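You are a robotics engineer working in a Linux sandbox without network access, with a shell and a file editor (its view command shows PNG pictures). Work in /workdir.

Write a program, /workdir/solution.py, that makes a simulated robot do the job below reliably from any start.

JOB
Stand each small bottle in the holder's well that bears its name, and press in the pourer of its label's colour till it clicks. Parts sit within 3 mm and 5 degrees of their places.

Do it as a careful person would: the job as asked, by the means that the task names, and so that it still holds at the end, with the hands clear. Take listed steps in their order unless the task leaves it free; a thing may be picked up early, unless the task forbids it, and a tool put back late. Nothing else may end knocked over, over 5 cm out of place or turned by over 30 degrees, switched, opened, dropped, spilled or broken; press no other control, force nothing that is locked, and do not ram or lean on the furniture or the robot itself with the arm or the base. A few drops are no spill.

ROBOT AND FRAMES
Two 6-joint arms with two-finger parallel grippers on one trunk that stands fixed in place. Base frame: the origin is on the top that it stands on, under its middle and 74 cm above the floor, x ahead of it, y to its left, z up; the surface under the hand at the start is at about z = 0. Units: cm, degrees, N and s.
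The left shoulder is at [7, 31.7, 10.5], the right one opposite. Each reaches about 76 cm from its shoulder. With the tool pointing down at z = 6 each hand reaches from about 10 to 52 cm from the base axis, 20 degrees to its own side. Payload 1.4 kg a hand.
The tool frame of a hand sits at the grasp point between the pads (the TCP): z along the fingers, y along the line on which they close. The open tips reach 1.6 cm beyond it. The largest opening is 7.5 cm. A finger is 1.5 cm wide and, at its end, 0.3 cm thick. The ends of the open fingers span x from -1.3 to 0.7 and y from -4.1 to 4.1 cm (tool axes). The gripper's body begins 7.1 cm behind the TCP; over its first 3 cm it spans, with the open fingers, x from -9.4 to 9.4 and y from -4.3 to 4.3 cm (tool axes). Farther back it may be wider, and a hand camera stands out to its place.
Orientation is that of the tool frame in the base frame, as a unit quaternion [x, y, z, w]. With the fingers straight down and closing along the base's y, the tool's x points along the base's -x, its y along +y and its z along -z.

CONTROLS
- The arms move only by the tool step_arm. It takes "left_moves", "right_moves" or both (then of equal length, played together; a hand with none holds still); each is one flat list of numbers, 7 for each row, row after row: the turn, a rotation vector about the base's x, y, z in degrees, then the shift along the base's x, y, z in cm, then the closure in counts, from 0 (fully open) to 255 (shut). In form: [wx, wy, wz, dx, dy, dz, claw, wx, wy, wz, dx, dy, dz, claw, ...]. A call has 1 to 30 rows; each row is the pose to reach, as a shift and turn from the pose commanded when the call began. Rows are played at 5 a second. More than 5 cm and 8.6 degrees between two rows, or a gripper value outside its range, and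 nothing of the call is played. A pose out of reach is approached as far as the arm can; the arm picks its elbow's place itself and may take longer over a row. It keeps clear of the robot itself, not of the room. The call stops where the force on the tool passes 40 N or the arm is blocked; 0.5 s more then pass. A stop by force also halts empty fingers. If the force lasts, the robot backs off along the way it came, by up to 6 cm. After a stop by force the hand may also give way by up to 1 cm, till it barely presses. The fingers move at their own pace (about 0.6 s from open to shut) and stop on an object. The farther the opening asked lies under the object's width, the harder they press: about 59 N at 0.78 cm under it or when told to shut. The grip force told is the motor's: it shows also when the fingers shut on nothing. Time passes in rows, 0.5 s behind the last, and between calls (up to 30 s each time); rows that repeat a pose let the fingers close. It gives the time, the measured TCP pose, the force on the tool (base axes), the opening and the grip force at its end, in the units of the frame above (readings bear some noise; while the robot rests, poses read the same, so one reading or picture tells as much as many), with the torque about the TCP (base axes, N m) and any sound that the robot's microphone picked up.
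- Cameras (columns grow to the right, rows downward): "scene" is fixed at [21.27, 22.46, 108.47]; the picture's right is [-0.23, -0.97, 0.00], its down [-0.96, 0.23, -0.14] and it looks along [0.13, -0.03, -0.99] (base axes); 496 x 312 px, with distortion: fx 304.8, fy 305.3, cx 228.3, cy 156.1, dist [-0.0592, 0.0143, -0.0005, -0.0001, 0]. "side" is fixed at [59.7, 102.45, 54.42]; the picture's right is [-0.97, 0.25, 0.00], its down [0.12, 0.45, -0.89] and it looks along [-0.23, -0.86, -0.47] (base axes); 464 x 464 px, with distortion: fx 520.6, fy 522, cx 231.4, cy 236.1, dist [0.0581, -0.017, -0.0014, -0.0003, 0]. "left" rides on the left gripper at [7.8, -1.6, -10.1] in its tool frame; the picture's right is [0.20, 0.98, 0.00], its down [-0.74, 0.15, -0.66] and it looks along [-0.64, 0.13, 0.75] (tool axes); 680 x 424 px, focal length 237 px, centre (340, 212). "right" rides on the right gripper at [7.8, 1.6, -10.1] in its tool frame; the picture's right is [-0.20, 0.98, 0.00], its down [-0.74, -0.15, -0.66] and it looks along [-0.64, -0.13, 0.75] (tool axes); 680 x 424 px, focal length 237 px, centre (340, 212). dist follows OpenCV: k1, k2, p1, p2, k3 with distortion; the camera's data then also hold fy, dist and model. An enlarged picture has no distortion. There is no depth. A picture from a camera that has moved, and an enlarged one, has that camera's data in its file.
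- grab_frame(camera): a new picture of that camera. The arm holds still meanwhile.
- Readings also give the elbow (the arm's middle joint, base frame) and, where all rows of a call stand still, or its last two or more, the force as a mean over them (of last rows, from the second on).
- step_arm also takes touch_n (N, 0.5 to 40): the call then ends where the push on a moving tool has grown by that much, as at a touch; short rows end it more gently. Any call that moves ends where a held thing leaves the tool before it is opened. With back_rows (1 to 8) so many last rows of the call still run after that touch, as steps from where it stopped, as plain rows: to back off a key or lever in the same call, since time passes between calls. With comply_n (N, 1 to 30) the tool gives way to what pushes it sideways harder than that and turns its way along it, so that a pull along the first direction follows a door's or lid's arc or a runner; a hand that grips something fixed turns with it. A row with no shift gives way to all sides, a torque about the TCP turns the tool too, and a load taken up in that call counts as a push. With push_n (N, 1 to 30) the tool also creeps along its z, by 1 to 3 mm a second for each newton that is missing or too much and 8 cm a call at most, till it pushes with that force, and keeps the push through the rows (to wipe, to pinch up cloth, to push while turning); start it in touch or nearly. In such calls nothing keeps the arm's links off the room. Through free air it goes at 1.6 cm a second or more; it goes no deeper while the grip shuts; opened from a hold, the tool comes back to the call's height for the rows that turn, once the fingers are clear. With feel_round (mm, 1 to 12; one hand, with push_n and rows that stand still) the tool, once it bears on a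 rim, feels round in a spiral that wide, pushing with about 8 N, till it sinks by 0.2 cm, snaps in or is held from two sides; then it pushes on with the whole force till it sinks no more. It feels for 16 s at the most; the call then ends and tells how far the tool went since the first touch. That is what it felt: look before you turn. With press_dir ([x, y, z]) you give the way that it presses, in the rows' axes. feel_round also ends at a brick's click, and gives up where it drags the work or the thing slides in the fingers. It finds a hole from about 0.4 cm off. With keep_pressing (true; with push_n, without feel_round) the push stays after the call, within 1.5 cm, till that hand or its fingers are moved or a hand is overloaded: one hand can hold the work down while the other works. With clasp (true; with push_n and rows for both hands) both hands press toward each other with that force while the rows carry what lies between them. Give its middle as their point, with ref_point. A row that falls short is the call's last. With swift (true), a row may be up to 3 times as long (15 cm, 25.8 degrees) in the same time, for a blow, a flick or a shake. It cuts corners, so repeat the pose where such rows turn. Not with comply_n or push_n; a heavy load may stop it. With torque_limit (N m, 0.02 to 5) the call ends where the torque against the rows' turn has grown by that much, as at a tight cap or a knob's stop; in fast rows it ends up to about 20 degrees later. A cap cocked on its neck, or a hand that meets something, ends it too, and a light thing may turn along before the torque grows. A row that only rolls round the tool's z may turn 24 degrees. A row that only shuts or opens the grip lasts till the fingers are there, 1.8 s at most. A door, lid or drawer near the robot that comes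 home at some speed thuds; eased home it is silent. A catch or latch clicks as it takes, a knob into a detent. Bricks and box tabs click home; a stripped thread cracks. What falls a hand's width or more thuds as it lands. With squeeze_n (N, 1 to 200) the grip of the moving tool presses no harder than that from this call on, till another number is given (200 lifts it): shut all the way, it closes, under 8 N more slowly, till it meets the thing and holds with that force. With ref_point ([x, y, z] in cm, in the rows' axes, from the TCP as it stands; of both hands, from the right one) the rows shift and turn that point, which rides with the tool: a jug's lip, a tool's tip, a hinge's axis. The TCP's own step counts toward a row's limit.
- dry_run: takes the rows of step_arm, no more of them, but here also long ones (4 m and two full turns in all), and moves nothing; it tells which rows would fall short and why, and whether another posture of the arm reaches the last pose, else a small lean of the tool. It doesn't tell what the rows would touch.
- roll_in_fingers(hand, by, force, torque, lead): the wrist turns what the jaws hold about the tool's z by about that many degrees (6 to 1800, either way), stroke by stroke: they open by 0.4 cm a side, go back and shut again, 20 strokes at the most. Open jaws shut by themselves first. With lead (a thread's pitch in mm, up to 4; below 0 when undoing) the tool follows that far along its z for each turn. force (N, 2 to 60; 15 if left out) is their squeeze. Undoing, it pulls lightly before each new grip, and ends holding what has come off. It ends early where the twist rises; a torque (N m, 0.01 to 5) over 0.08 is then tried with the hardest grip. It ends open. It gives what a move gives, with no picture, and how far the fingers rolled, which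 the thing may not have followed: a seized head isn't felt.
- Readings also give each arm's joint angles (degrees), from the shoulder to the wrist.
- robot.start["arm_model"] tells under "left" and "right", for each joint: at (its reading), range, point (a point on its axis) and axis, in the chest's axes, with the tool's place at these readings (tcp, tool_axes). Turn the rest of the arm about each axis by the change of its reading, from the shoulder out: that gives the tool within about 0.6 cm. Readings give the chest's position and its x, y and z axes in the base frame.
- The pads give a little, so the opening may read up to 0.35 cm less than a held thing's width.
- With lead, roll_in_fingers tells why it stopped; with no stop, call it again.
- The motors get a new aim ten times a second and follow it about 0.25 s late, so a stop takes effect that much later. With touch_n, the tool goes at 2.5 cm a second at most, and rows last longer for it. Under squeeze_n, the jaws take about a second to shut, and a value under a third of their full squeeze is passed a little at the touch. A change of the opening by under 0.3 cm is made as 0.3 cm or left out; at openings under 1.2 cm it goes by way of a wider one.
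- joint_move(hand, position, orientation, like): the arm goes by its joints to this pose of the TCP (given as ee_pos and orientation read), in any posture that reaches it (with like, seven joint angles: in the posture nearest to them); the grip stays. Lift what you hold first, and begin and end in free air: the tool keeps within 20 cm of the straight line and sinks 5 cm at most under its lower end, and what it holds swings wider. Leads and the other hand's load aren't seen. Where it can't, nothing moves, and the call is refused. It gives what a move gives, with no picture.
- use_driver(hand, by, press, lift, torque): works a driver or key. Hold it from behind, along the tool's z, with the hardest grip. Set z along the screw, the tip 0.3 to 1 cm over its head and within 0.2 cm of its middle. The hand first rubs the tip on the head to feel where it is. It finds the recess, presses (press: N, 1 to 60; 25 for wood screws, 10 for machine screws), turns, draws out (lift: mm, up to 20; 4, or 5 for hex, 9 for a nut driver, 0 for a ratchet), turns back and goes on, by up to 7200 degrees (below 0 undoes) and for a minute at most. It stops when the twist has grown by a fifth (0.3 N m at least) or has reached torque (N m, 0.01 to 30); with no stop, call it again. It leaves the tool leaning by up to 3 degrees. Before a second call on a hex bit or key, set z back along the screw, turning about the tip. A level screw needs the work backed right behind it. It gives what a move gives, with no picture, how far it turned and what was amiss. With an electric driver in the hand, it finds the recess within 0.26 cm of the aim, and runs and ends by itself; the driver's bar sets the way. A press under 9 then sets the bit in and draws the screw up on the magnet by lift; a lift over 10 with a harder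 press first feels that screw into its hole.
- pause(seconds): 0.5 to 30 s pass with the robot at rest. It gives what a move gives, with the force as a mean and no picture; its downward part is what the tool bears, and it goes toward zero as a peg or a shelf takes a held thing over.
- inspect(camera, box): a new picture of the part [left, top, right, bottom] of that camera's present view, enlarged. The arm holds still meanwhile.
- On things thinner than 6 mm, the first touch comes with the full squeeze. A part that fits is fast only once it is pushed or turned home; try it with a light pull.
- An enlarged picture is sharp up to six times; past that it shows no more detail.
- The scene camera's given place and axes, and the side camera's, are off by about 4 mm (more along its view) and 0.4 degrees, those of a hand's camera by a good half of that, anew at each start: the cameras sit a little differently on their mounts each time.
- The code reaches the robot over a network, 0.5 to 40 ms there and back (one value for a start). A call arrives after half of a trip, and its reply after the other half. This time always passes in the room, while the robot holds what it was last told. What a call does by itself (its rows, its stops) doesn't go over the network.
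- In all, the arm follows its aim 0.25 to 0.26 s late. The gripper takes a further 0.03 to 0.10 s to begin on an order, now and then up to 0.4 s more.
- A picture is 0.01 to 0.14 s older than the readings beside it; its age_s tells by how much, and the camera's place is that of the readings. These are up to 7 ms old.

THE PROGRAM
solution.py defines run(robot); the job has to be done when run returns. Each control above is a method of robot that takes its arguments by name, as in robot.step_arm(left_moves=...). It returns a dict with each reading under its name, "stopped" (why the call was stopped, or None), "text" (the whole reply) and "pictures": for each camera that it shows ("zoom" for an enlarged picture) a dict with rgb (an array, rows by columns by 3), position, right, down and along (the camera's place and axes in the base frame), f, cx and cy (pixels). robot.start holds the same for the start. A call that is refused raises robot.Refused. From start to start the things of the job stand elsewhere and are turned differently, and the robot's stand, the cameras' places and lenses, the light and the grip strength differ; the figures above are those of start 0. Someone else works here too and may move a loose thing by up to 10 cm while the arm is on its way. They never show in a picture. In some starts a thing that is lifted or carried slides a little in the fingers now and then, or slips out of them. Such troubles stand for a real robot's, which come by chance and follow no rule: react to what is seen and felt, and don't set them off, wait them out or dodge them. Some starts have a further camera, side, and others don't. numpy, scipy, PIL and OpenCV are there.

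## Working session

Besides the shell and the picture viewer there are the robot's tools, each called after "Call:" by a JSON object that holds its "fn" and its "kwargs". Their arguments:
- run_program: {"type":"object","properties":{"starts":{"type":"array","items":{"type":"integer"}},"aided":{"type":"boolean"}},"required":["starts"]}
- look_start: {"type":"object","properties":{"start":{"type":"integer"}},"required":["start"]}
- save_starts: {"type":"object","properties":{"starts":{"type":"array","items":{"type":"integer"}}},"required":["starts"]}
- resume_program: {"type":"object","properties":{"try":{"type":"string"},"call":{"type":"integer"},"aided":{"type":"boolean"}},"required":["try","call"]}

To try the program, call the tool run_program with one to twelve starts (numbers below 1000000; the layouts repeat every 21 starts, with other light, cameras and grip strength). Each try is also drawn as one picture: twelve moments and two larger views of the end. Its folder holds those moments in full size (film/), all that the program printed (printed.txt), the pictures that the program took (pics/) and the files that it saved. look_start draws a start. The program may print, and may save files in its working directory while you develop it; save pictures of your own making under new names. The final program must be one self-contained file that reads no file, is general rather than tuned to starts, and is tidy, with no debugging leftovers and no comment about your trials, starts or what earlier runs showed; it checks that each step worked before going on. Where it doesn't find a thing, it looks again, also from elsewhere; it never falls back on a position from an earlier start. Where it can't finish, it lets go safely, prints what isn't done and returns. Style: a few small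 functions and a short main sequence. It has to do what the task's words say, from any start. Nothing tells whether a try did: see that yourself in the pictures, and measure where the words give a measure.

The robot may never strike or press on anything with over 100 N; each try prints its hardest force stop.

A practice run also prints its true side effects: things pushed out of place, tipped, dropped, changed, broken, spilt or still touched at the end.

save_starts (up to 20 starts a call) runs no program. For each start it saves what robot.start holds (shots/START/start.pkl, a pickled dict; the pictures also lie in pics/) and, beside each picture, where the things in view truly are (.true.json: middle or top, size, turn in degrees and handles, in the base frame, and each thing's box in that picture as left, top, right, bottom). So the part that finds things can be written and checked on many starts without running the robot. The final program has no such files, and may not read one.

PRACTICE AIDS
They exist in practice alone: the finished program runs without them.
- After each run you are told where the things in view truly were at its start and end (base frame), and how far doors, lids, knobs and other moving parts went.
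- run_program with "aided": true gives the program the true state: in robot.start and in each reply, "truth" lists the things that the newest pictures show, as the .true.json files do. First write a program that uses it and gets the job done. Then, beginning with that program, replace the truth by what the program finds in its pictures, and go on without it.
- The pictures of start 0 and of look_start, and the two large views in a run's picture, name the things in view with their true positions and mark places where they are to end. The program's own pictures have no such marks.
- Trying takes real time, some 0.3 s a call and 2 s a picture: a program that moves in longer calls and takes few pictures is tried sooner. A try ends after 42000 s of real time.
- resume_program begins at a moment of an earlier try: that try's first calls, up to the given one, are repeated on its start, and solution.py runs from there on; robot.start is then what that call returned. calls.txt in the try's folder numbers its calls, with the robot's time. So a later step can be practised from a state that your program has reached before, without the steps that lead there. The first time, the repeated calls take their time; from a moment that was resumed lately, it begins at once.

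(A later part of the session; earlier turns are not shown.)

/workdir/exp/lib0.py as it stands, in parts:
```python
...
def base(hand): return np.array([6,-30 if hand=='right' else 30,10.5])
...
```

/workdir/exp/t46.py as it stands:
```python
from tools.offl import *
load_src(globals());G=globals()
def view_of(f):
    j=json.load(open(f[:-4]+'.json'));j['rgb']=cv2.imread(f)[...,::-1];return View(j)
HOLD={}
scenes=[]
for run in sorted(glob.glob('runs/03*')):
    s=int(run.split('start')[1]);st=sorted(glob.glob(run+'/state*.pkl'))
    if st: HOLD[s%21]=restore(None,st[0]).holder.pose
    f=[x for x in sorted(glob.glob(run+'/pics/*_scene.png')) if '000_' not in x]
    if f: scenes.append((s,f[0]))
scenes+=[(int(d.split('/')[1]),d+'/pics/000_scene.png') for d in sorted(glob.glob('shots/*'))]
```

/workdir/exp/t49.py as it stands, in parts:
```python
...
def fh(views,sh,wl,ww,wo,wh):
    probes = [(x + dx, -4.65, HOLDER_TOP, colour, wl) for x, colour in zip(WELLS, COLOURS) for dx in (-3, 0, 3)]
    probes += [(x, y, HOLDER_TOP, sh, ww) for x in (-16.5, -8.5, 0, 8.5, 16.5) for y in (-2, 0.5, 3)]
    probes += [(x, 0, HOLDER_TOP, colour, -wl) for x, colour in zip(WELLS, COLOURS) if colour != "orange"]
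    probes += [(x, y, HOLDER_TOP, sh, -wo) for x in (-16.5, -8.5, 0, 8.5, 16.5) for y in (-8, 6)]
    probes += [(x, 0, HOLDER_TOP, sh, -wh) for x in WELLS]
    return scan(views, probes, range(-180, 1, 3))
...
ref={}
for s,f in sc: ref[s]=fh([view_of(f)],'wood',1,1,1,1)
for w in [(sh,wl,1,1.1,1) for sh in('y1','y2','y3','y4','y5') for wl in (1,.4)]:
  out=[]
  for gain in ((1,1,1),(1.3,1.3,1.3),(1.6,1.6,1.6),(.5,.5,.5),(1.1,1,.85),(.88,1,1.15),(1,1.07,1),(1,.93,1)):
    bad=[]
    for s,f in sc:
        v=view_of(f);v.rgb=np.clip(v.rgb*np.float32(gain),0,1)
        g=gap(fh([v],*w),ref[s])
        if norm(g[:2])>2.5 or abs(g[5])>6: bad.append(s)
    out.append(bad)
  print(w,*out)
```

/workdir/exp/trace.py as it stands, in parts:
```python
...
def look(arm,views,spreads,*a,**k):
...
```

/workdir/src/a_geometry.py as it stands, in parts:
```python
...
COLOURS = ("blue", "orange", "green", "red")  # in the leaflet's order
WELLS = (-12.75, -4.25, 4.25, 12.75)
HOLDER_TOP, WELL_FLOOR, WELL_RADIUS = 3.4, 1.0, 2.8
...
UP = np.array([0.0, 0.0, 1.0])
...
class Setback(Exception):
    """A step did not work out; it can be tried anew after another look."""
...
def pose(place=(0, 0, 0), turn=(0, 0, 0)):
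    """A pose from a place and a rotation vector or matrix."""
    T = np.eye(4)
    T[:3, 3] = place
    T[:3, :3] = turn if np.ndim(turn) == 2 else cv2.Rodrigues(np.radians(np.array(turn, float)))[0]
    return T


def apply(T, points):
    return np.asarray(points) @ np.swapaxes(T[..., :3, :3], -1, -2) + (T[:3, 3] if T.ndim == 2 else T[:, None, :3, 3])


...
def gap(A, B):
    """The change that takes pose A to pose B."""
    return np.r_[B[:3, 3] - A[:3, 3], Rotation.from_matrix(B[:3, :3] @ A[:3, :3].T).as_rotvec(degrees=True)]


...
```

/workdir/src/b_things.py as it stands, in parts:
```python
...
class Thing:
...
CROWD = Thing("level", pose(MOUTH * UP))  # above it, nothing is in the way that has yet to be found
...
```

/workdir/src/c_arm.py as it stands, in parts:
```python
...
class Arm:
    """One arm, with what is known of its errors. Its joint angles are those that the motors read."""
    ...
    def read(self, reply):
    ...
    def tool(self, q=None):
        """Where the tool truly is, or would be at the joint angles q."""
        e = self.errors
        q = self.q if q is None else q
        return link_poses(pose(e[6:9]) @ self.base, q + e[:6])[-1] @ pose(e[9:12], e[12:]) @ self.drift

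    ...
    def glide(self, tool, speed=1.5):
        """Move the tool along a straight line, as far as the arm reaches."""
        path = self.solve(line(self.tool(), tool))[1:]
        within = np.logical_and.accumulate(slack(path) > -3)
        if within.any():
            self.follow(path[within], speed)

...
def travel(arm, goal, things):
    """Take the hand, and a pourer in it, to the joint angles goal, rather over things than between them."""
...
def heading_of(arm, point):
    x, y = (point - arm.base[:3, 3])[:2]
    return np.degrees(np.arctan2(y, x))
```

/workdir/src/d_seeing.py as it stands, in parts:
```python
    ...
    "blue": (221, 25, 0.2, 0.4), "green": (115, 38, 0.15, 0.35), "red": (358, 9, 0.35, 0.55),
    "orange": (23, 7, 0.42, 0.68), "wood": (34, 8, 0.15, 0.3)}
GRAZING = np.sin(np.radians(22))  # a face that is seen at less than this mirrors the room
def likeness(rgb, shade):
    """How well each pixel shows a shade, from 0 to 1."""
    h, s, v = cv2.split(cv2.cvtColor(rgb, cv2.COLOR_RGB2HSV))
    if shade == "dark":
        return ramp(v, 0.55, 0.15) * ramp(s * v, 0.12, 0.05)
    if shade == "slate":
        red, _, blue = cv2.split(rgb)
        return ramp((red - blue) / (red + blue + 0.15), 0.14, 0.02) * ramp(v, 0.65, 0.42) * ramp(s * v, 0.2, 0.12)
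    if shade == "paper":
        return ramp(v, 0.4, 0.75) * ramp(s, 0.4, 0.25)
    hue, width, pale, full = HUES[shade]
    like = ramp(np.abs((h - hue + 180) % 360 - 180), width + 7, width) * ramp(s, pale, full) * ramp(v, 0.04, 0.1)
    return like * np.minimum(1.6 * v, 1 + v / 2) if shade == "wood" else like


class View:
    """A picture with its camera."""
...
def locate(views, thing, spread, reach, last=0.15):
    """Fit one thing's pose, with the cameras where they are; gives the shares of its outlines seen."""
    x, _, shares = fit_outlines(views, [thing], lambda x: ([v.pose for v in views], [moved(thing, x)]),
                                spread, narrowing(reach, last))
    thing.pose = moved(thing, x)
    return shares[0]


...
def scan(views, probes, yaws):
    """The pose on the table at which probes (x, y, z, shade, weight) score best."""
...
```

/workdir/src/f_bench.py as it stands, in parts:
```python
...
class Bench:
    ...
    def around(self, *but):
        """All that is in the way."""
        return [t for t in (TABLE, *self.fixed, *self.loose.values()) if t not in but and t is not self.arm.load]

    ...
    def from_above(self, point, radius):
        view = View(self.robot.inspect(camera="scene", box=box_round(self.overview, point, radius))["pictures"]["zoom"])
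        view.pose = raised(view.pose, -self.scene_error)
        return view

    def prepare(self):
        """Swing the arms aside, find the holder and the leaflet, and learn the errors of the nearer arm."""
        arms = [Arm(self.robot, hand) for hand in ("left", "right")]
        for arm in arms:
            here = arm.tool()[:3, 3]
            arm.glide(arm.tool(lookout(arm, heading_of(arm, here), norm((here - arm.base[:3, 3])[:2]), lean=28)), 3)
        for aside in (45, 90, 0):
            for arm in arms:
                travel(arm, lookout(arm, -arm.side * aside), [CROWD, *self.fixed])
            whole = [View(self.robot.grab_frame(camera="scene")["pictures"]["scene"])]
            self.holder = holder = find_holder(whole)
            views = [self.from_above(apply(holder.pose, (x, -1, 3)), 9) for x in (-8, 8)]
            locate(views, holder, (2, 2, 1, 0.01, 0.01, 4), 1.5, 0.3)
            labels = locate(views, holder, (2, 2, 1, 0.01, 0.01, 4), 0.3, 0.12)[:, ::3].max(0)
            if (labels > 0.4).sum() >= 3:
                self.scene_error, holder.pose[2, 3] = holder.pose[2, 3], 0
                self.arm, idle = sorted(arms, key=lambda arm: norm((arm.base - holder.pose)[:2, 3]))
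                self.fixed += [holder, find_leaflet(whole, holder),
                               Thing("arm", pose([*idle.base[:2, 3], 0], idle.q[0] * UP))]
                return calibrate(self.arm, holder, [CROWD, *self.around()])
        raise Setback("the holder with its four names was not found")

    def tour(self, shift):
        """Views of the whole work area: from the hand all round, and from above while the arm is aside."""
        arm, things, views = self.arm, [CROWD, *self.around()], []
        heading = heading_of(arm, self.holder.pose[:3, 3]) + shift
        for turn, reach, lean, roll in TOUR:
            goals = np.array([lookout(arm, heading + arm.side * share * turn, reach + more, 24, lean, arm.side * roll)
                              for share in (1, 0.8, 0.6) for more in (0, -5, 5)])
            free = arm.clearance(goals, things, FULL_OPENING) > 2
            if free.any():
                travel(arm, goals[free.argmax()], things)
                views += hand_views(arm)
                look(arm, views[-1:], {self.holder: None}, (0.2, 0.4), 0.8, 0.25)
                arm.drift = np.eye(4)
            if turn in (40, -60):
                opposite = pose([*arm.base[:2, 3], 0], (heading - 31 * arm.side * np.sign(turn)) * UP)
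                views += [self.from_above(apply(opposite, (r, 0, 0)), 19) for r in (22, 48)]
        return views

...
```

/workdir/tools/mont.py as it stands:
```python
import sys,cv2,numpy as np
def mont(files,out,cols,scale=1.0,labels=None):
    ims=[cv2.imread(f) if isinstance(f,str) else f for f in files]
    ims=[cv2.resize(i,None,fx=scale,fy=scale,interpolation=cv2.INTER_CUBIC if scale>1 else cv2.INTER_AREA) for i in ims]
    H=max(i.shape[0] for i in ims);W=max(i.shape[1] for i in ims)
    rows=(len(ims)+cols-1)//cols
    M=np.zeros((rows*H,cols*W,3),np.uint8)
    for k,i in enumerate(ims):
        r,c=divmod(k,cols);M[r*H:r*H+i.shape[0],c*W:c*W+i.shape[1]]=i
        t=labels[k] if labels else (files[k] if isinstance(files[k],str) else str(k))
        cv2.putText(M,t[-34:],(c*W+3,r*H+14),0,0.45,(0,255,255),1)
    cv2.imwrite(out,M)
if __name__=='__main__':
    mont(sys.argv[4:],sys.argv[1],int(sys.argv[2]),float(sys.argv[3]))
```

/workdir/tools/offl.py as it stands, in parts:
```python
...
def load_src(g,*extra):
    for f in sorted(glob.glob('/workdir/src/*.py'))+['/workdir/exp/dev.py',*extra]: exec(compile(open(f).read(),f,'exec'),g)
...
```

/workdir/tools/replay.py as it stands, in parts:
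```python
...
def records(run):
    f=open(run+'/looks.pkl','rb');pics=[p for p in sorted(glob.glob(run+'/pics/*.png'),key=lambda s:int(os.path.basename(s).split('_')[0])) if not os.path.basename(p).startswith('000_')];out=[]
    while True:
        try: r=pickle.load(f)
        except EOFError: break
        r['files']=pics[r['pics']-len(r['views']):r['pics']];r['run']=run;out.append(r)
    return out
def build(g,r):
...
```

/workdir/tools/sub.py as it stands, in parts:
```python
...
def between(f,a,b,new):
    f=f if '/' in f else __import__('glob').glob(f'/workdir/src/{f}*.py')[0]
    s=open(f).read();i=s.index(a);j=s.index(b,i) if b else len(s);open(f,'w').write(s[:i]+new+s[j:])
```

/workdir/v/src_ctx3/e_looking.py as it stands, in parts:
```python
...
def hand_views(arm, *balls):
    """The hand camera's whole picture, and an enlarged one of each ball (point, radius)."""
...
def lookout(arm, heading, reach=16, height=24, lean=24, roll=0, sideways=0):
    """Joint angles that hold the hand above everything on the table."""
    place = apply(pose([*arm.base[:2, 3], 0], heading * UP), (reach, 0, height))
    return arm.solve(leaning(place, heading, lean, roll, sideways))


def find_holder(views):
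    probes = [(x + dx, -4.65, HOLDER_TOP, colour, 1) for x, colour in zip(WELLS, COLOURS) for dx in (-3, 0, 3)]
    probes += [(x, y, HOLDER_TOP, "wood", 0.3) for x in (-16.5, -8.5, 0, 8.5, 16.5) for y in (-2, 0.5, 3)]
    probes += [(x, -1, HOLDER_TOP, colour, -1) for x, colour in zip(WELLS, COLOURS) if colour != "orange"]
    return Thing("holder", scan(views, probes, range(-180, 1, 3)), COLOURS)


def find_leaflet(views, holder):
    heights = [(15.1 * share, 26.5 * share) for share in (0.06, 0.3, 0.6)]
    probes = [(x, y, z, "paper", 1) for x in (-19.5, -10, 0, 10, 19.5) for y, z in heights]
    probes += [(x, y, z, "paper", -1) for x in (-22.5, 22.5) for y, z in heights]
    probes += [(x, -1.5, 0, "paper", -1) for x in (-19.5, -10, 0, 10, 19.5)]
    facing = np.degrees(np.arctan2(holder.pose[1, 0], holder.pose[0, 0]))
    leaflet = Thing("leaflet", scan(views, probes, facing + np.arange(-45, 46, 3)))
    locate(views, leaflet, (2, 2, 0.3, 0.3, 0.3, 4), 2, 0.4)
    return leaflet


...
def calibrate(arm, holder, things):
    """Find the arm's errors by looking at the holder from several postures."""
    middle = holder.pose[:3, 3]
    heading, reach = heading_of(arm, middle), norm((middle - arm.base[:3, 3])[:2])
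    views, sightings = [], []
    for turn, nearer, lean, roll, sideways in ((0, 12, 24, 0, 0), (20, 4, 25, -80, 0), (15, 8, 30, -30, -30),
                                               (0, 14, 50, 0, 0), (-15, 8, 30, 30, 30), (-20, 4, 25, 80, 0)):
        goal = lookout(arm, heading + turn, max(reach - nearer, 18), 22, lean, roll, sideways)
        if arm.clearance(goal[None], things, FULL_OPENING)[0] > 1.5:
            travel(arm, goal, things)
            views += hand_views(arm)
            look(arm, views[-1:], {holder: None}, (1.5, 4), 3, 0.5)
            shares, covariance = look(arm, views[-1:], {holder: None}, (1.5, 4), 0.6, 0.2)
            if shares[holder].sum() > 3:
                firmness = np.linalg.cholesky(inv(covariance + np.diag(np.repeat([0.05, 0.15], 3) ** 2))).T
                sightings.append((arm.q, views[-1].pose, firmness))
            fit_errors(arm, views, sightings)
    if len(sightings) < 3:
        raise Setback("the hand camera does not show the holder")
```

```bash
cd /workdir; python3 - <<'EOF'
s=open('exp/t49.py').read()
s=s.replace("ref[s]=fh([view_of(f)],'wood',1,1,1,1)","ref[s]=HOLD[s%21]").replace("for sh in('y1','y2','y3','y4','y5') for wl in (1,.4)","for sh in('wood','y1','y4','y5') for wl in (1,.4,0)")
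s+='''
for s,f in sc:
    vs=[view_of(x) for x in sorted(glob.glob(os.path.dirname(f)+'/*_zoom.png'))[:2]]
    for gain in (1,1.3):
        for v in vs: v.rgb=np.clip(v.rgb*np.float32(gain),0,1);v.blurred={}
        h=Thing('holder',fh([view_of(f)],'y5',.4,1,1.1,1),COLOURS)
        locate(vs, h, (2, 2, 1, 0.01, 0.01, 4), 1.5, 0.3)
        sh=locate(vs, h, (2, 2, 1, 0.01, 0.01, 4), 0.3, 0.12).max(0).reshape(4,3).T
        print(s,gain,*sh,gap(ref[s],h.pose))
'''
open('exp/t49.py','w').write(s)
EOF
python3 - < exp/t49.py
```

```text
('wood', 1, 1, 1.1, 1) [] [57, 66, 68, 69, 71, 77, 78] [57, 63, 65, 66, 68, 69, 71, 73, 77, 78, 79] [] [66] [66, 68, 69, 71] [66, 71] [56, 66]
('wood', 0.4, 1, 1.1, 1) [] [57, 66, 68, 69, 71, 77, 78] [57, 63, 65, 66, 68, 69, 71, 73, 77, 78, 79] [] [66] [57, 66, 68, 69, 71] [66, 71] [56, 66]
('wood', 0, 1, 1.1, 1) [66] [57, 66, 68, 69, 71, 77, 78] [57, 63, 65, 66, 68, 69, 71, 73, 77, 78, 79] [] [57, 66] [56, 57, 66, 68, 69, 71, 77] [57, 63, 66, 68, 69, 71] [56, 66]
('y1', 1, 1, 1.1, 1) [56] [56, 66] [56, 57, 66, 68, 69, 71, 77, 78] [56] [] [56, 66] [] [56]
('y1', 0.4, 1, 1.1, 1) [] [66] [56, 57, 66, 68, 69, 71, 77, 78] [] [] [66] [] []
('y1', 0, 1, 1.1, 1) [] [66] [56, 57, 66, 68, 69, 71, 77, 78] [] [] [66, 71] [] []
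('y4', 1, 1, 1.1, 1) [] [66] [57, 66, 69, 71, 78] [56] [] [66] [] []
('y4', 0.4, 1, 1.1, 1) [] [66] [57, 66, 69, 71, 78] [] [] [66] [] []
('y4', 0, 1, 1.1, 1) [73] [66] [56, 57, 66, 69, 71, 78] [73] [73] [66, 73] [] [73]
('y5', 1, 1, 1.1, 1) [] [66] [57, 66, 69, 71, 78] [56] [] [] [] []
('y5', 0.4, 1, 1.1, 1) [] [66] [57, 66, 69, 71, 78] [] [] [] [] []
('y5', 0, 1, 1.1, 1) [] [66] [56, 57, 66, 69, 71, 78] [] [73] [66] [] []
56 1 [0.99 1.   1.   0.99] [0.72 0.63 0.53 0.74] [0.99 0.99 1.   0.99] [-1.52  0.99  0.25  0.    0.   -0.01]
56 1.3 [0.99 0.79 1.   0.99] [0.72 0.63 0.53 0.74] [0.99 1.   1.   1.  ] [-1.53  0.98  0.26  0.    0.   -0.01]
57 1 [1.   0.99 1.   1.  ] [0.74 0.53 0.54 0.73] [0.88 0.97 0.98 0.97] [-0.77  0.43  0.16 -0.    0.   -0.46]
57 1.3 [0.99 0.23 1.   1.  ] [0.74 0.52 0.54 0.73] [0.89 0.99 1.   1.  ] [-0.77  0.43  0.16 -0.    0.   -0.46]
63 1 [0.95 0.97 1.   1.  ] [0.74 0.57 0.55 0.73] [0.78 0.84 0.86 0.91] [-0.    0.    0.13  0.   -0.    0.  ]
63 1.3 [0.95 0.01 1.   1.  ] [0.74 0.53 0.53 0.73] [0.79 0.87 0.89 0.95] [ 0.   -0.    0.13 -0.    0.   -0.  ]
65 1 [0.99 1.   1.   0.98] [0.7  0.45 0.45 0.73] [0.93 1.   0.97 0.95] [ 0.   -0.   -0.44  0.    0.   -0.  ]
65 1.3 [0.99 0.62 1.   0.98] [0.7  0.45 0.45 0.73] [0.98 1.   1.   0.96] [ 0.   -0.   -0.44 -0.    0.   -0.  ]
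66 1 [0.   0.   0.98 0.94] [0.   0.35 0.18 0.52] [0.   0.   0.85 0.82] [-1.08  1.08  0.55  0.    0.    0.32]
66 1.3 [0. 0. 0. 0.] [0.   0.04 0.01 0.1 ] [0.   0.   0.02 0.  ] [-0.19 -0.2  -0.4   0.    0.   -3.71]
68 1 [1.   0.99 1.   1.  ] [0.75 0.61 0.55 0.74] [0.96 0.98 1.   0.97] [ 0.    0.   -0.25 -0.    0.    0.  ]
68 1.3 [1.   0.15 1.   1.  ] [0.75 0.41 0.52 0.7 ] [0.96 0.99 1.   0.98] [ 0.    0.   -0.25 -0.    0.    0.01]
69 1 [0.98 0.92 1.   1.  ] [0.75 0.59 0.57 0.74] [0.94 1.   1.   1.  ] [-0.   -0.    0.21 -0.   -0.   -0.  ]
69 1.3 [0.99 0.   1.   1.  ] [0.73 0.28 0.52 0.64] [0.93 0.98 0.98 0.92] [ 0.01  0.01  0.19 -0.    0.   -0.01]
71 1 [1.   0.86 1.   0.99] [0.74 0.53 0.61 0.74] [0.83 0.91 0.95 0.98] [-0.   -0.    0.76  0.   -0.   -0.  ]
71 1.3 [1.   0.1  1.   0.99] [0.74 0.53 0.58 0.72] [0.87 0.92 0.98 0.98] [-0.    0.    0.76 -0.   -0.    0.01]
73 1 [1.   0.99 1.   0.99] [0.74 0.58 0.56 0.73] [0.86 0.96 0.71 0.97] [-0.   -0.   -0.19 -0.   -0.   -0.  ]
73 1.3 [1.   0.78 1.   0.99] [0.74 0.58 0.56 0.73] [0.88 0.97 0.71 0.99] [-0.   -0.   -0.18  0.   -0.    0.  ]
77 1 [1. 1. 1. 1.] [0.73 0.47 0.47 0.75] [0.96 0.99 1.   1.  ] [ 0.    0.    0.31  0.   -0.   -0.  ]
77 1.3 [1.   0.43 1.   1.  ] [0.73 0.47 0.47 0.75] [0.97 1.   1.   1.  ] [-0.   -0.    0.32  0.    0.    0.01]
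78 1 [1.   0.99 1.   1.  ] [0.73 0.6  0.56 0.73] [0.86 0.94 0.97 0.99] [-0.   -0.    0.57  0.   -0.    0.  ]
78 1.3 [1.   0.15 1.   1.  ] [0.73 0.59 0.53 0.73] [0.89 0.97 0.98 1.  ] [ 0.    0.    0.57 -0.    0.    0.  ]
79 1 [1.   1.   1.   0.99] [0.73 0.49 0.48 0.75] [0.91 0.92 0.94 0.99] [-0.    0.    0.01 -0.   -0.    0.  ]
79 1.3 [1.   0.63 1.   0.99] [0.73 0.49 0.48 0.75] [0.96 0.96 0.95 1.  ] [-0.   -0.    0.02  0.   -0.    0.01]
```

```bash
cd /workdir; cp -r src src_033; python3 - <<'EOF'
from tools.sub import *
sub('d','"wood": (34, 8, 0.15, 0.3)}','"wood": (37, 11, 0.15, 0.3)}')
sub('d','''    if shade == "slate":
        red, _, blue = cv2.split(rgb)
        return''','''    if shade == "warm":
        return 2 * np.minimum(red, green) - blue
    if shade == "slate":
        return''')
sub('d','''    h, s, v = cv2.split(cv2.cvtColor(rgb, cv2.COLOR_RGB2HSV))
''','''    (red, green, blue), (h, s, v) = cv2.split(rgb), cv2.split(cv2.cvtColor(rgb, cv2.COLOR_RGB2HSV))
''')
between('e','def find_holder','def find_leaflet','''def find_holder(views):
    ribs = (-16.5, -8.5, 0, 8.5, 16.5)
    probes = [(x, y, HOLDER_TOP, "warm", 1) for x in ribs for y in (-2, 0.5, 3)]
    probes += [(x, y, HOLDER_TOP, "warm", -1.1) for x in ribs for y in (-8, 6)]
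    probes += [(x, 0, HOLDER_TOP, "warm", -1) for x in WELLS]
    probes += [(x + dx, -4.65, HOLDER_TOP, colour, 0.3) for x, colour in zip(WELLS, COLOURS) for dx in (-3, 0, 3)]
    return Thing("holder", scan(views, probes, range(-180, 1, 3)), COLOURS)


''')
sub('e','''    views, sightings = [], []
''','''    views, sightings, names = [], [], np.zeros(len(WELLS))
''')
sub('e','''                sightings.append((arm.q, views[-1].pose, firmness))
''','''                sightings.append((arm.q, views[-1].pose, firmness))
                names = np.maximum(names, shares[holder][0, ::3])
''')
sub('e','''    if len(sightings) < 3:
        raise Setback("the hand camera does not show the holder")''','''    if len(sightings) < 3 or (names > 0.4).sum() < 3:
        raise Setback("the hand camera does not show the holder with its names")''')
between('f','    def prepare','    def tour','''    def seek_holder(self, arm=None):
        """Seek the holder from above, or from an arm's hand; gives the whole picture if it is found."""
        if arm:
            whole = views = hand_views(arm)
            self.holder = find_holder(whole)
            look(arm, views, {self.holder: (9, 9, 0.01, 0.01, 0.01, 9)}, (0.7, 3), 2, 0.3)
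        else:
            whole = [View(self.robot.grab_frame(camera="scene")["pictures"]["scene"])]
            self.holder = find_holder(whole)
            views = [self.from_above(apply(self.holder.pose, (x, -1, 3)), 9) for x in (-8, 8)]
        locate(views, self.holder, (2, 2, 1, 0.01, 0.01, 4), 1.5, 0.3)
        shares = locate(views, self.holder, (2, 2, 1, 0.01, 0.01, 4), 0.3, 0.12).max(0)
        return (shares[::3] > 0.4).sum() >= 2 and shares.sum() > 4 and whole

    def prepare(self):
        """Swing the arms aside, find the holder and the leaflet, and learn the errors of the nearer arm."""
        arms = [Arm(self.robot, hand) for hand in ("left", "right")]
        for arm in arms:
            here = arm.tool()[:3, 3]
            arm.glide(arm.tool(lookout(arm, heading_of(arm, here), norm((here - arm.base[:3, 3])[:2]), lean=28)), 3)
        for aside, seeker in ((45, None), (90, None), *itertools.product((0, -25, 25), arms)):
            for arm in arms:
                travel(arm, lookout(arm, -arm.side * (aside if seeker in (None, arm) else 45)), [CROWD, *self.fixed])
            whole = self.seek_holder(seeker)
            if whole:
                break
        else:
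            raise Setback("the holder was not found")
        holder = self.holder
        self.scene_error, holder.pose[2, 3] = 0 if seeker else holder.pose[2, 3], 0
        self.arm, idle = sorted(arms, key=lambda arm: norm((arm.base - holder.pose)[:2, 3]))
        self.fixed += [holder, find_leaflet(whole, holder)]
        if seeker is idle:
            travel(idle, lookout(idle, -idle.side * 45), [CROWD, *self.fixed])
        self.fixed.append(Thing("arm", pose([*idle.base[:2, 3], 0], idle.q[0] * UP)))
        calibrate(self.arm, holder, [CROWD, *self.around()])

''')
EOF
python3 - <<'EOF'
exec(open('/workdir/exp/t46.py').read())
sc=[(s,f) for s,f in scenes if '033_' in f]
out=[]
for gain in ((1,1,1),(1.3,1.3,1.3),(1.6,1.6,1.6),(.5,.5,.5),(1.1,1,.85),(.88,1,1.15),(1,1.07,1),(1,.93,1)):
    bad=[]
    for s,f in sc:
        v=view_of(f);v.rgb=np.clip(v.rgb*np.float32(gain),0,1)
        g=gap(find_holder([v]).pose,HOLD[s%21])
        if norm(g[:2])>2.5 or abs(g[5])>6: bad.append(s)
    print(gain,bad)
EOF
```

```text
(1, 1, 1) []
(1.3, 1.3, 1.3) [66]
(1.6, 1.6, 1.6) [57, 66, 69, 71, 78]
(0.5, 0.5, 0.5) []
(1.1, 1, 0.85) []
(0.88, 1, 1.15) [66]
(1, 1.07, 1) []
(1, 0.93, 1) []
```

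```bash
cd /workdir; grep -n 'orange pourer\|^== survey\|look d' runs/033_start77/log.txt | cut -c1-330 | sed -n 14,42p; ls runs/033_start77/*.jpg | head
```

```text
28: look d013 hand [ 0.02  0.03 -0.03 -0.25  0.02 -0.12] | h 9.8 
30: look d014 hand [ 0.1   0.15 -0.07 -0.26 -0.1   0.04] | h 9.6 
32: look d015 hand [ 0.03  0.11  0.06  0.25 -0.07 -0.05] | h 7.1 
34: look d016 hand [ 0.1   0.07  0.07  0.16 -0.38 -0.05] | h 2.5 
36: look d017 hand [ 0.28  0.22  0.16 -0.13 -0.25 -0.  ] | h 5.9 
38: look d018 hand [ 0.15  0.14  0.01 -0.08 -0.06 -0.09] | h 7.1 
40: look d019 hand [ 0.05 -0.09 -0.04 -0.03  0.08 -0.17] | h 6.6 
41:== survey 83s | None block [ 32.2 -25.3  -0. ] 0 | blue bottle [18.8  4.7  6. ] 0 | orange bottle [21.7 -8.7  6. ] 0 | green bottle [ 25.5 -38.4   6. ] 0 | red bottle [ 61.4 -46.8   6. ] 0 | blue pourer [39.3 -0.7  1.4] 90 | orange pourer [ 38.5 -25.8   1.5] 90 | green pourer [ 61.1 -31.    1.4] 90 | red pourer [ 48.2 -12.   
42:>> set_aside orange pourer
44:>> take orange pourer
45:>> reach_for orange pourer
48: look d020 hand [ 0.01  0.14  0.06  0.18 -0.21  0.23] | h 9.0  | b [0.85]  | po [0.59 0.13] [-0.44 -0.07 -0.    0.03  0.03 -5.59]
49: look d021 hand [-0.    0.01 -0.02 -0.03  0.18 -0.18] | h 8.9  | b [0.87]  | po [0.55 0.28] [-0.08  0.03  0.    0.01 -0.02 -1.33]
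52: look d022 hand [ 0.09  0.1   0.07 -0.3   0.07  0.15] | h 14.2  | b [0.61]  | po [0.15 0.29] [-0.81  0.71 -0.22 -0.77 -0.12 -9.03]
53:!! reach_for the orange pourer is not where it was
54:!! take the orange pourer is not where it was
55:!! set_aside the orange pourer is not where it was
64: look d023 hand [ 0.15 -0.13 -0.03 -0.23 -0.06  0.04] | h 7.8 
66: look d024 hand [ 0.02  0.01 -0.02 -0.25  0.02 -0.21] | h 9.8 
68: look d025 hand [ 0.04  0.05 -0.06 -0.08 -0.05  0.02] | h 9.6 
70: look d026 hand [-0.    0.09  0.05  0.29 -0.1  -0.04] | h 7.3 
72: look d027 hand [ 0.09  0.04  0.1   0.21 -0.31 -0.  ] | h 2.5 
74: look d028 hand [ 0.3   0.25  0.12 -0.11 -0.24  0.01] | h 5.8 
76: look d029 hand [ 0.15  0.14  0.   -0.13 -0.07 -0.07] | h 7.0 
78: look d030 hand [ 0.01 -0.1   0.   -0.02  0.07 -0.15] | h 6.6 
79:== survey 38s | None block [ 32.2 -25.3  -0. ] 0 | blue bottle [18.8  4.7  6. ] 0 | orange bottle [21.7 -8.7  6. ] 0 | green bottle [ 25.5 -38.5   6. ] 0 | red bottle [ 61.3 -46.8   6. ] 0 | blue pourer [39.3 -0.7  1.4] 90 | orange pourer [ 38.5 -25.8   1.5] 90 | green pourer [ 61.1 -31.    1.4] 90 | red pourer [ 48.2 -12.   
80:>> set_aside orange pourer
82:>> take orange pourer
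83:>> reach_for orange pourer
runs/033_start77/d020_look_0.jpg
runs/033_start77/d021_look_0.jpg
runs/033_start77/d022_look_0.jpg
runs/033_start77/d031_look_0.jpg
runs/033_start77/d032_look_0.jpg
runs/033_start77/d033_look_0.jpg
runs/033_start77/d034_look_0.jpg
runs/033_start77/d035_look_0.jpg
runs/033_start77/d036_look_0.jpg
runs/033_start77/d037_look_0.jpg
```

```bash
cd /workdir; sed -n 83,100p runs/033_start77/log.txt | cut -c1-250; python3 - <<'EOF'
from tools.offl import *
from tools.replay import *
from tools.mont import mont
load_src(globals());G=globals()
R=[r for r in records('runs/033_start77') if r['by']!='tour'][:3]
ims=[]
for r in R:
    a,vs,sp=build(G,r)
    print([ (t['name'],{k:v for k,v in t.items() if k not in('name','box')}) for t in r['truth'] if 'orange' in t['name']], [(t.pose[:3,3],t.pose[:3,2]) for t in sp if t.kind=='pourer'])
    ims.append(cv2.imread(r['files'][-1]));ims.append(cv2.imread(f"runs/033_start77/d{r['id']:03d}_look_0.jpg"))
mont(ims,'v/m.jpg',2,1.0)
EOF
```

```text
>> reach_for orange pourer
74 t=128.8 n5 held [ 29.98 -15.33  24.16] aim-q [ 0.01  0.44 -0.6  -0.65  0.45  0.68] F [-0.53 -1.23 -1.51] op 1.24 
75 t=134.3 n24 held [ 33.87 -21.74   7.94] aim-q [-0.28  0.89  0.27 -0.55 -0.67 -0.96] F [-0.1 -0.4  0.8] op 1.24 
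 look d031 hand [-0.01  0.2   0.05  0.22 -0.12  0.27] | h 9.0  | b [0.87]  | po [0.58 0.1 ] [-0.47 -0.1  -0.    0.04  0.03 -6.98]
 look d032 hand [ 0.01  0.01  0.    0.05  0.07 -0.17] | h 9.1  | b [0.88]  | po [0.6  0.23] [ 0.05 -0.01  0.   -0.02  0.    1.74]
!! reach_for there is no way to reach the orange pourer
!! take there is no way to reach the orange pourer
!! set_aside there is no way to reach the orange pourer
>> set_aside green pourer
saved 79 set_aside
>> take green pourer
>> reach_for green pourer
80 t=139.0 n5 held [ 33.88 -21.53   7.96] aim-q [-0.25  0.85  0.24 -0.54 -0.65 -0.67] F [-0.41  0.12  0.72] op 5.24 
81 t=144.5 n24 held [ 58.84 -33.59   7.29] aim-q [-0.3   1.79 -1.09  1.63  0.82 -0.51] F [-0.4  0.4  0.7] op 5.24 
 look d033 hand [-0.08  0.17 -0.01  0.07 -0.42 -0.17] | h 3.7  | pg [0.58 0.54] [ 0.17  0.06  0.01 -0.17  0.13  2.35]
84 t=146.5 n5 held [ 58.94 -33.43   7.22] aim-q [-0.28  1.79 -1.18  1.64  0.72 -0.51] F [-1.96  0.36  0.13] op 5.24 
85 t=148.7 n8 held [ 59.82 -32.25   3.83] aim-q [ 0.42  1.51 -1.03  0.83  0.67  0.67] F [-3.8  0.   0. ] op 5.24 
86 t=150.6 n7 held [ 60.16 -32.02   3.93] aim-q [ 0.3   1.   -0.06 -0.84  0.85  0.45] F [-2.7  0.6 -0.9] op 5.24 
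[('orange pourer', {'centre': [36.6, -24.9, 1.5], 'size': [3.1, 3.0, 8.0], 'yaw': -146.0, 'tilt': 90, 'foot_top_z': [-0.3, 3.2]})] [(array([ 39.87, -28.14,   1.53]), array([-0.51,  0.86,  0.01]))]
[('orange pourer', {'centre': [36.6, -24.9, 1.5], 'size': [3.1, 3.0, 8.0], 'yaw': -146.0, 'tilt': 90, 'foot_top_z': [-0.3, 3.2]})] [(array([ 36.84, -27.73,   3.03]), array([ 0.49,  0.74, -0.47]))]
[('orange pourer', {'centre': [36.6, -24.9, 1.5], 'size': [3.1, 3.0, 8.0], 'yaw': -146.0, 'tilt': 90, 'foot_top_z': [-0.3, 3.2]})] [(array([ 36.12, -26.98,   3.72]), array([ 0.57,  0.61, -0.55]))]
```

View /workdir/v/m.jpg

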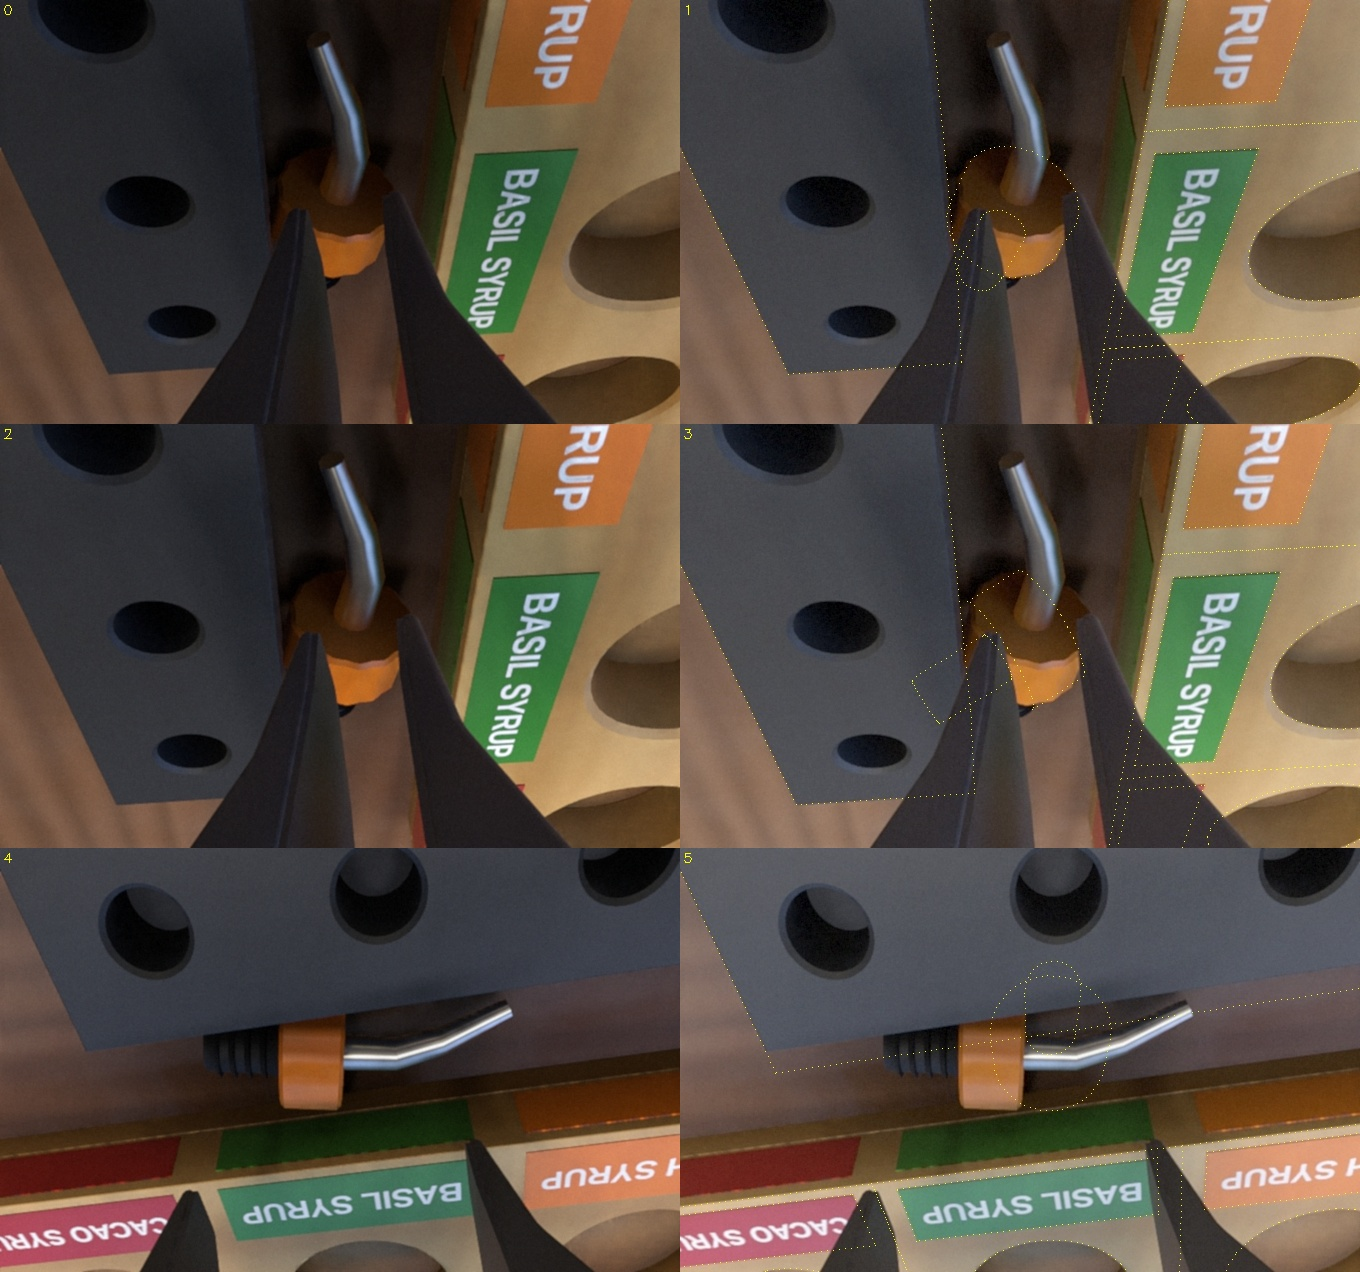

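```bash
cd /workdir; for r in 56 63 68; do echo == $r; grep -B4 '^!! \(reach_for\|let_go\).*pourer' runs/033_start$r/log.txt | grep 'look d\|!!' | cut -c1-260; done; grep -A12 '>> reach_for orange pourer' runs/033_start56/log.txt | grep 'look d\|^[!<>]' | cut -c1-200 | head -30
```

```text
== 56
 look d020 hand [0.06 0.12 0.05 0.07 0.04 0.34] | h 9.5  | b [0.85]  | po [0.49 0.12] [ 0.06  0.12 -0.    0.01  0.01  5.17]
 look d021 hand [ 0.03 -0.12 -0.02  0.12 -0.16 -0.3 ] | h 7.4  | b [0.81]  | po [0.27 0.09] [-0.04 -0.01 -0.01  0.13  0.1  -0.6 ]
!! reach_for the orange pourer is not where it was
 look d031 hand [ 0.06 -0.14 -0.06 -0.08 -0.17 -0.47] | h 7.8  | b [0.81]  | po [0.24 0.17] [-0.24 -0.39  0.   -0.    0.    0.54]
 look d032 hand [ 0.01  0.   -0.03  0.04 -0.04  0.  ] | h 8.0  | b [0.82]  | po [0.6  0.19] [-0.02  0.04  0.   -0.12  0.12 -0.47]
!! reach_for the orange pourer has moved
== 63
 look d027 hand [ 0.06  0.03 -0.05 -0.1   0.03  0.07] | h 3.5  | pb [0.52 0.92]  | po [0.16 0.01] [-0.8  -0.28 -0.   -0.    0.   -0.02]
!! let_go the orange pourer is not where it was
== 68
 look d020 hand [ 0.18  0.11  0.14  0.14 -0.32  0.1 ] | h 2.6  | b [0.]  | pg [0. 0.] [0. 0. 0. 0. 0. 0.]
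!! reach_for the green pourer is not where it was
>> reach_for orange pourer
 look d020 hand [0.06 0.12 0.05 0.07 0.04 0.34] | h 9.5  | b [0.85]  | po [0.49 0.12] [ 0.06  0.12 -0.    0.01  0.01  5.17]
 look d021 hand [ 0.03 -0.12 -0.02  0.12 -0.16 -0.3 ] | h 7.4  | b [0.81]  | po [0.27 0.09] [-0.04 -0.01 -0.01  0.13  0.1  -0.6 ]
!! reach_for the orange pourer is not where it was
!! take the orange pourer is not where it was
!! set_aside the orange pourer is not where it was
>> back_out
>> reach_for orange pourer
 look d030 hand [0.01 0.17 0.05 0.2  0.12 0.38] | h 9.7  | b [0.9]  | po [0.73 0.35] [-0.42 -0.11 -0.    0.03  0.02 -6.06]
 look d031 hand [ 0.06 -0.14 -0.06 -0.08 -0.17 -0.47] | h 7.8  | b [0.81]  | po [0.24 0.17] [-0.24 -0.39  0.   -0.    0.    0.54]
 look d032 hand [ 0.01  0.   -0.03  0.04 -0.04  0.  ] | h 8.0  | b [0.82]  | po [0.6  0.19] [-0.02  0.04  0.   -0.12  0.12 -0.47]
!! reach_for the orange pourer has moved
!! take the orange pourer has moved
!! set_aside the orange pourer has moved
>> back_out
>> reach_for orange pourer
 look d041 hand [0.07 0.24 0.08 0.18 0.07 0.34] | h 10.5  | b [1.]  | po [0.9  0.38] [-0.04  0.04  0.01 -0.05 -0.05  1.61]
 look d042 hand [ 0.05 -0.06 -0.03 -0.07 -0.19 -0.18] | h 9.3  | b [0.81]  | po [0.9  0.21] [-0.    0.02  0.   -0.03 -0.01 -0.08]
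>> reach_for orange pourer
 look d094 hand [ 0.02  0.07 -0.11  0.27 -0.07 -0.01] | h 0.0  | po [0.7  0.96] [ 0.02 -0.19 -0.   -0.13  0.02 -0.7 ] | pg [0.73 0.98] 
 look d095 hand [-0.12 -0.06 -0.28 -0.25 -0.06  0.02] | h 0.0  | po [0.75 0.97] [ 0.06  0.07 -0.    0.05 -0.01  0.17] | pg [0.86 0.81] 
>> reach_for orange pourer
 look d101 hand [ 0.09  0.03 -0.09 -0.09  0.1  -0.07] | h 6.2  | bo [0.66 0.66]  | po [0.89 0.21] [-0.05  0.01  0.04  0.66  1.02  0.  ]
 look d102 hand [-0.14  0.26 -0.01 -0.17  0.09  0.21] | h 4.2  | bo [0.63 0.63]  | po [0.76 0.27] [-0.04  0.08 -0.03  0.    0.37 -0.  ]
<< reach_for 9.3s (1.2, 2.4)
```

```bash
cd /workdir; python3 tools/mont.py v/m.jpg 3 0.9 runs/033_start56/d0{20,21,30,31,32,41,42}_look_0.jpg runs/033_start63/d027_look_0.jpg runs/033_start68/d020_look_0.jpg; grep -B25 'let_go the orange pourer is not' runs/033_start63/log.txt | cut -c1-200 | tail -14; grep '^== survey' runs/033_start63/log.txt runs/033_start68/log.txt | head -4 | cut -c1-450
```

```text
<< bring 3.5s 
 look d026 hand [ 0.14 -0.4   0.15 -0.29  0.09 -0.17] | h 5.2  | po [0.66 0.3 ] [ 0.09 -0.3   0.21 -0.49 -2.56 -1.64]
81 t=140.9 n6 held [44.26 51.87  2.22] aim-q [-0.21  0.85  0.48 -0.86  0.85 -0.7 ] F [-0.6  0.7  0.5] op 0.49 
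>> lower
82 t=142.9 n7 held [44.41 52.12  2.2 ] aim-q [-0.21  0.85  0.45 -0.6   0.55 -0.51] F [0.7 0.  1.9] op 0.49 
83 t=144.8 n7 held [44.35 51.96  1.71] aim-q [-0.19  1.12  0.09 -0.29 -0.92  0.71] F [-0.8 -0.3 -0.7] op 0.49 
84 t=146.8 n7 held [44.37 51.95  1.46] aim-q [-0.15  1.12  0.06 -0.2  -0.95 -0.99] F [-0.3  0.5  1.3] op 0.49 
<< lower 3.2s 1.0433245446470203
>> let_go
85 t=147.9 n3 held [44.35 52.01  1.53] aim-q [ 0.03 -0.22 -0.   -0.25 -0.   -0.1 ] F [ 0.03  0.04 -0.41] op 0.49 
86 t=149.7 n5 held [48.   47.31  2.48] aim-q [-0.01 -0.2  -0.05 -0.21  0.02 -0.1 ] F [0.74 0.39 0.03] op 2.7 
87 t=152.0 n9 held [46.02 49.83  7.56] aim-q [ 0.33  0.73 -0.62  0.51 -0.85 -0.64] F [-2.4 -3.  -0.9] op 2.7 
 look d027 hand [ 0.06  0.03 -0.05 -0.1   0.03  0.07] | h 3.5  | pb [0.52 0.92]  | po [0.16 0.01] [-0.8  -0.28 -0.   -0.    0.   -0.02]
!! let_go the orange pourer is not where it was
runs/033_start63/log.txt:== survey 84s | None block [24.1 33.1  0. ] 0 | blue bottle [64.9 38.8  6. ] 0 | orange bottle [23.4 47.7  6. ] 0 | green bottle [15.1 -1.9  6. ] 0 | red bottle [36.1 13.4  6. ] 0 | blue pourer [46.4 19.9  1.5] 90 | orange pourer [56.6 45.   1.5] 90 | green pourer [54.7 41.7  1.4] 90 | red pourer [45.1 27.6  1.5] 90
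runs/033_start63/log.txt:== survey 34s | None block [24.1 33.1 -0. ] 0 | blue bottle [64.9 38.8  6. ] 0 | orange bottle [23.4 47.7  6. ] 0 | green bottle [15.  -1.9  6. ] 0 | red bottle [36.1 13.3  6. ] 0 | blue pourer [38.8 51.6  1.5] 90 | orange pourer [46.5 50.6  1.5] 90 | green pourer [58.2 31.3  1.5] 90 | red pourer [45.1 27.6  1.5] 90
runs/033_start68/log.txt:== survey 82s | None block [ 30.4 -26.1  -0. ] 0 | blue bottle [17.9  5.3  6. ] 0 | orange bottle [28.3  9.2  6. ] 0 | green bottle [ 59.8 -46.4   6. ] 0 | red bottle [ 51.8 -39.6   6. ] 0 | blue pourer [ 44.  -11.8   1.5] 90 | orange pourer [ 53.8 -16.5   1.5] 90 | green pourer [ 32.6 -35.5   1.5] 90 | red pourer [37.9 -1.2  1.5] 90
runs/033_start68/log.txt:== survey 40s | None block [ 30.4 -26.1  -0. ] 0 | blue bottle [18.   5.3  6. ] 0 | orange bottle [28.3  9.2  6. ] 0 | green bottle [ 59.8 -46.4   6. ] 0 | red bottle [ 51.8 -39.6   6. ] 0 | blue pourer [ 44.  -11.8   1.5] 90 | orange pourer [ 53.8 -16.5   1.5] 90 | green pourer [ 30.1 -43.8   1.6] 90 | red pourer [37.9 -1.2  1.5] 90
```

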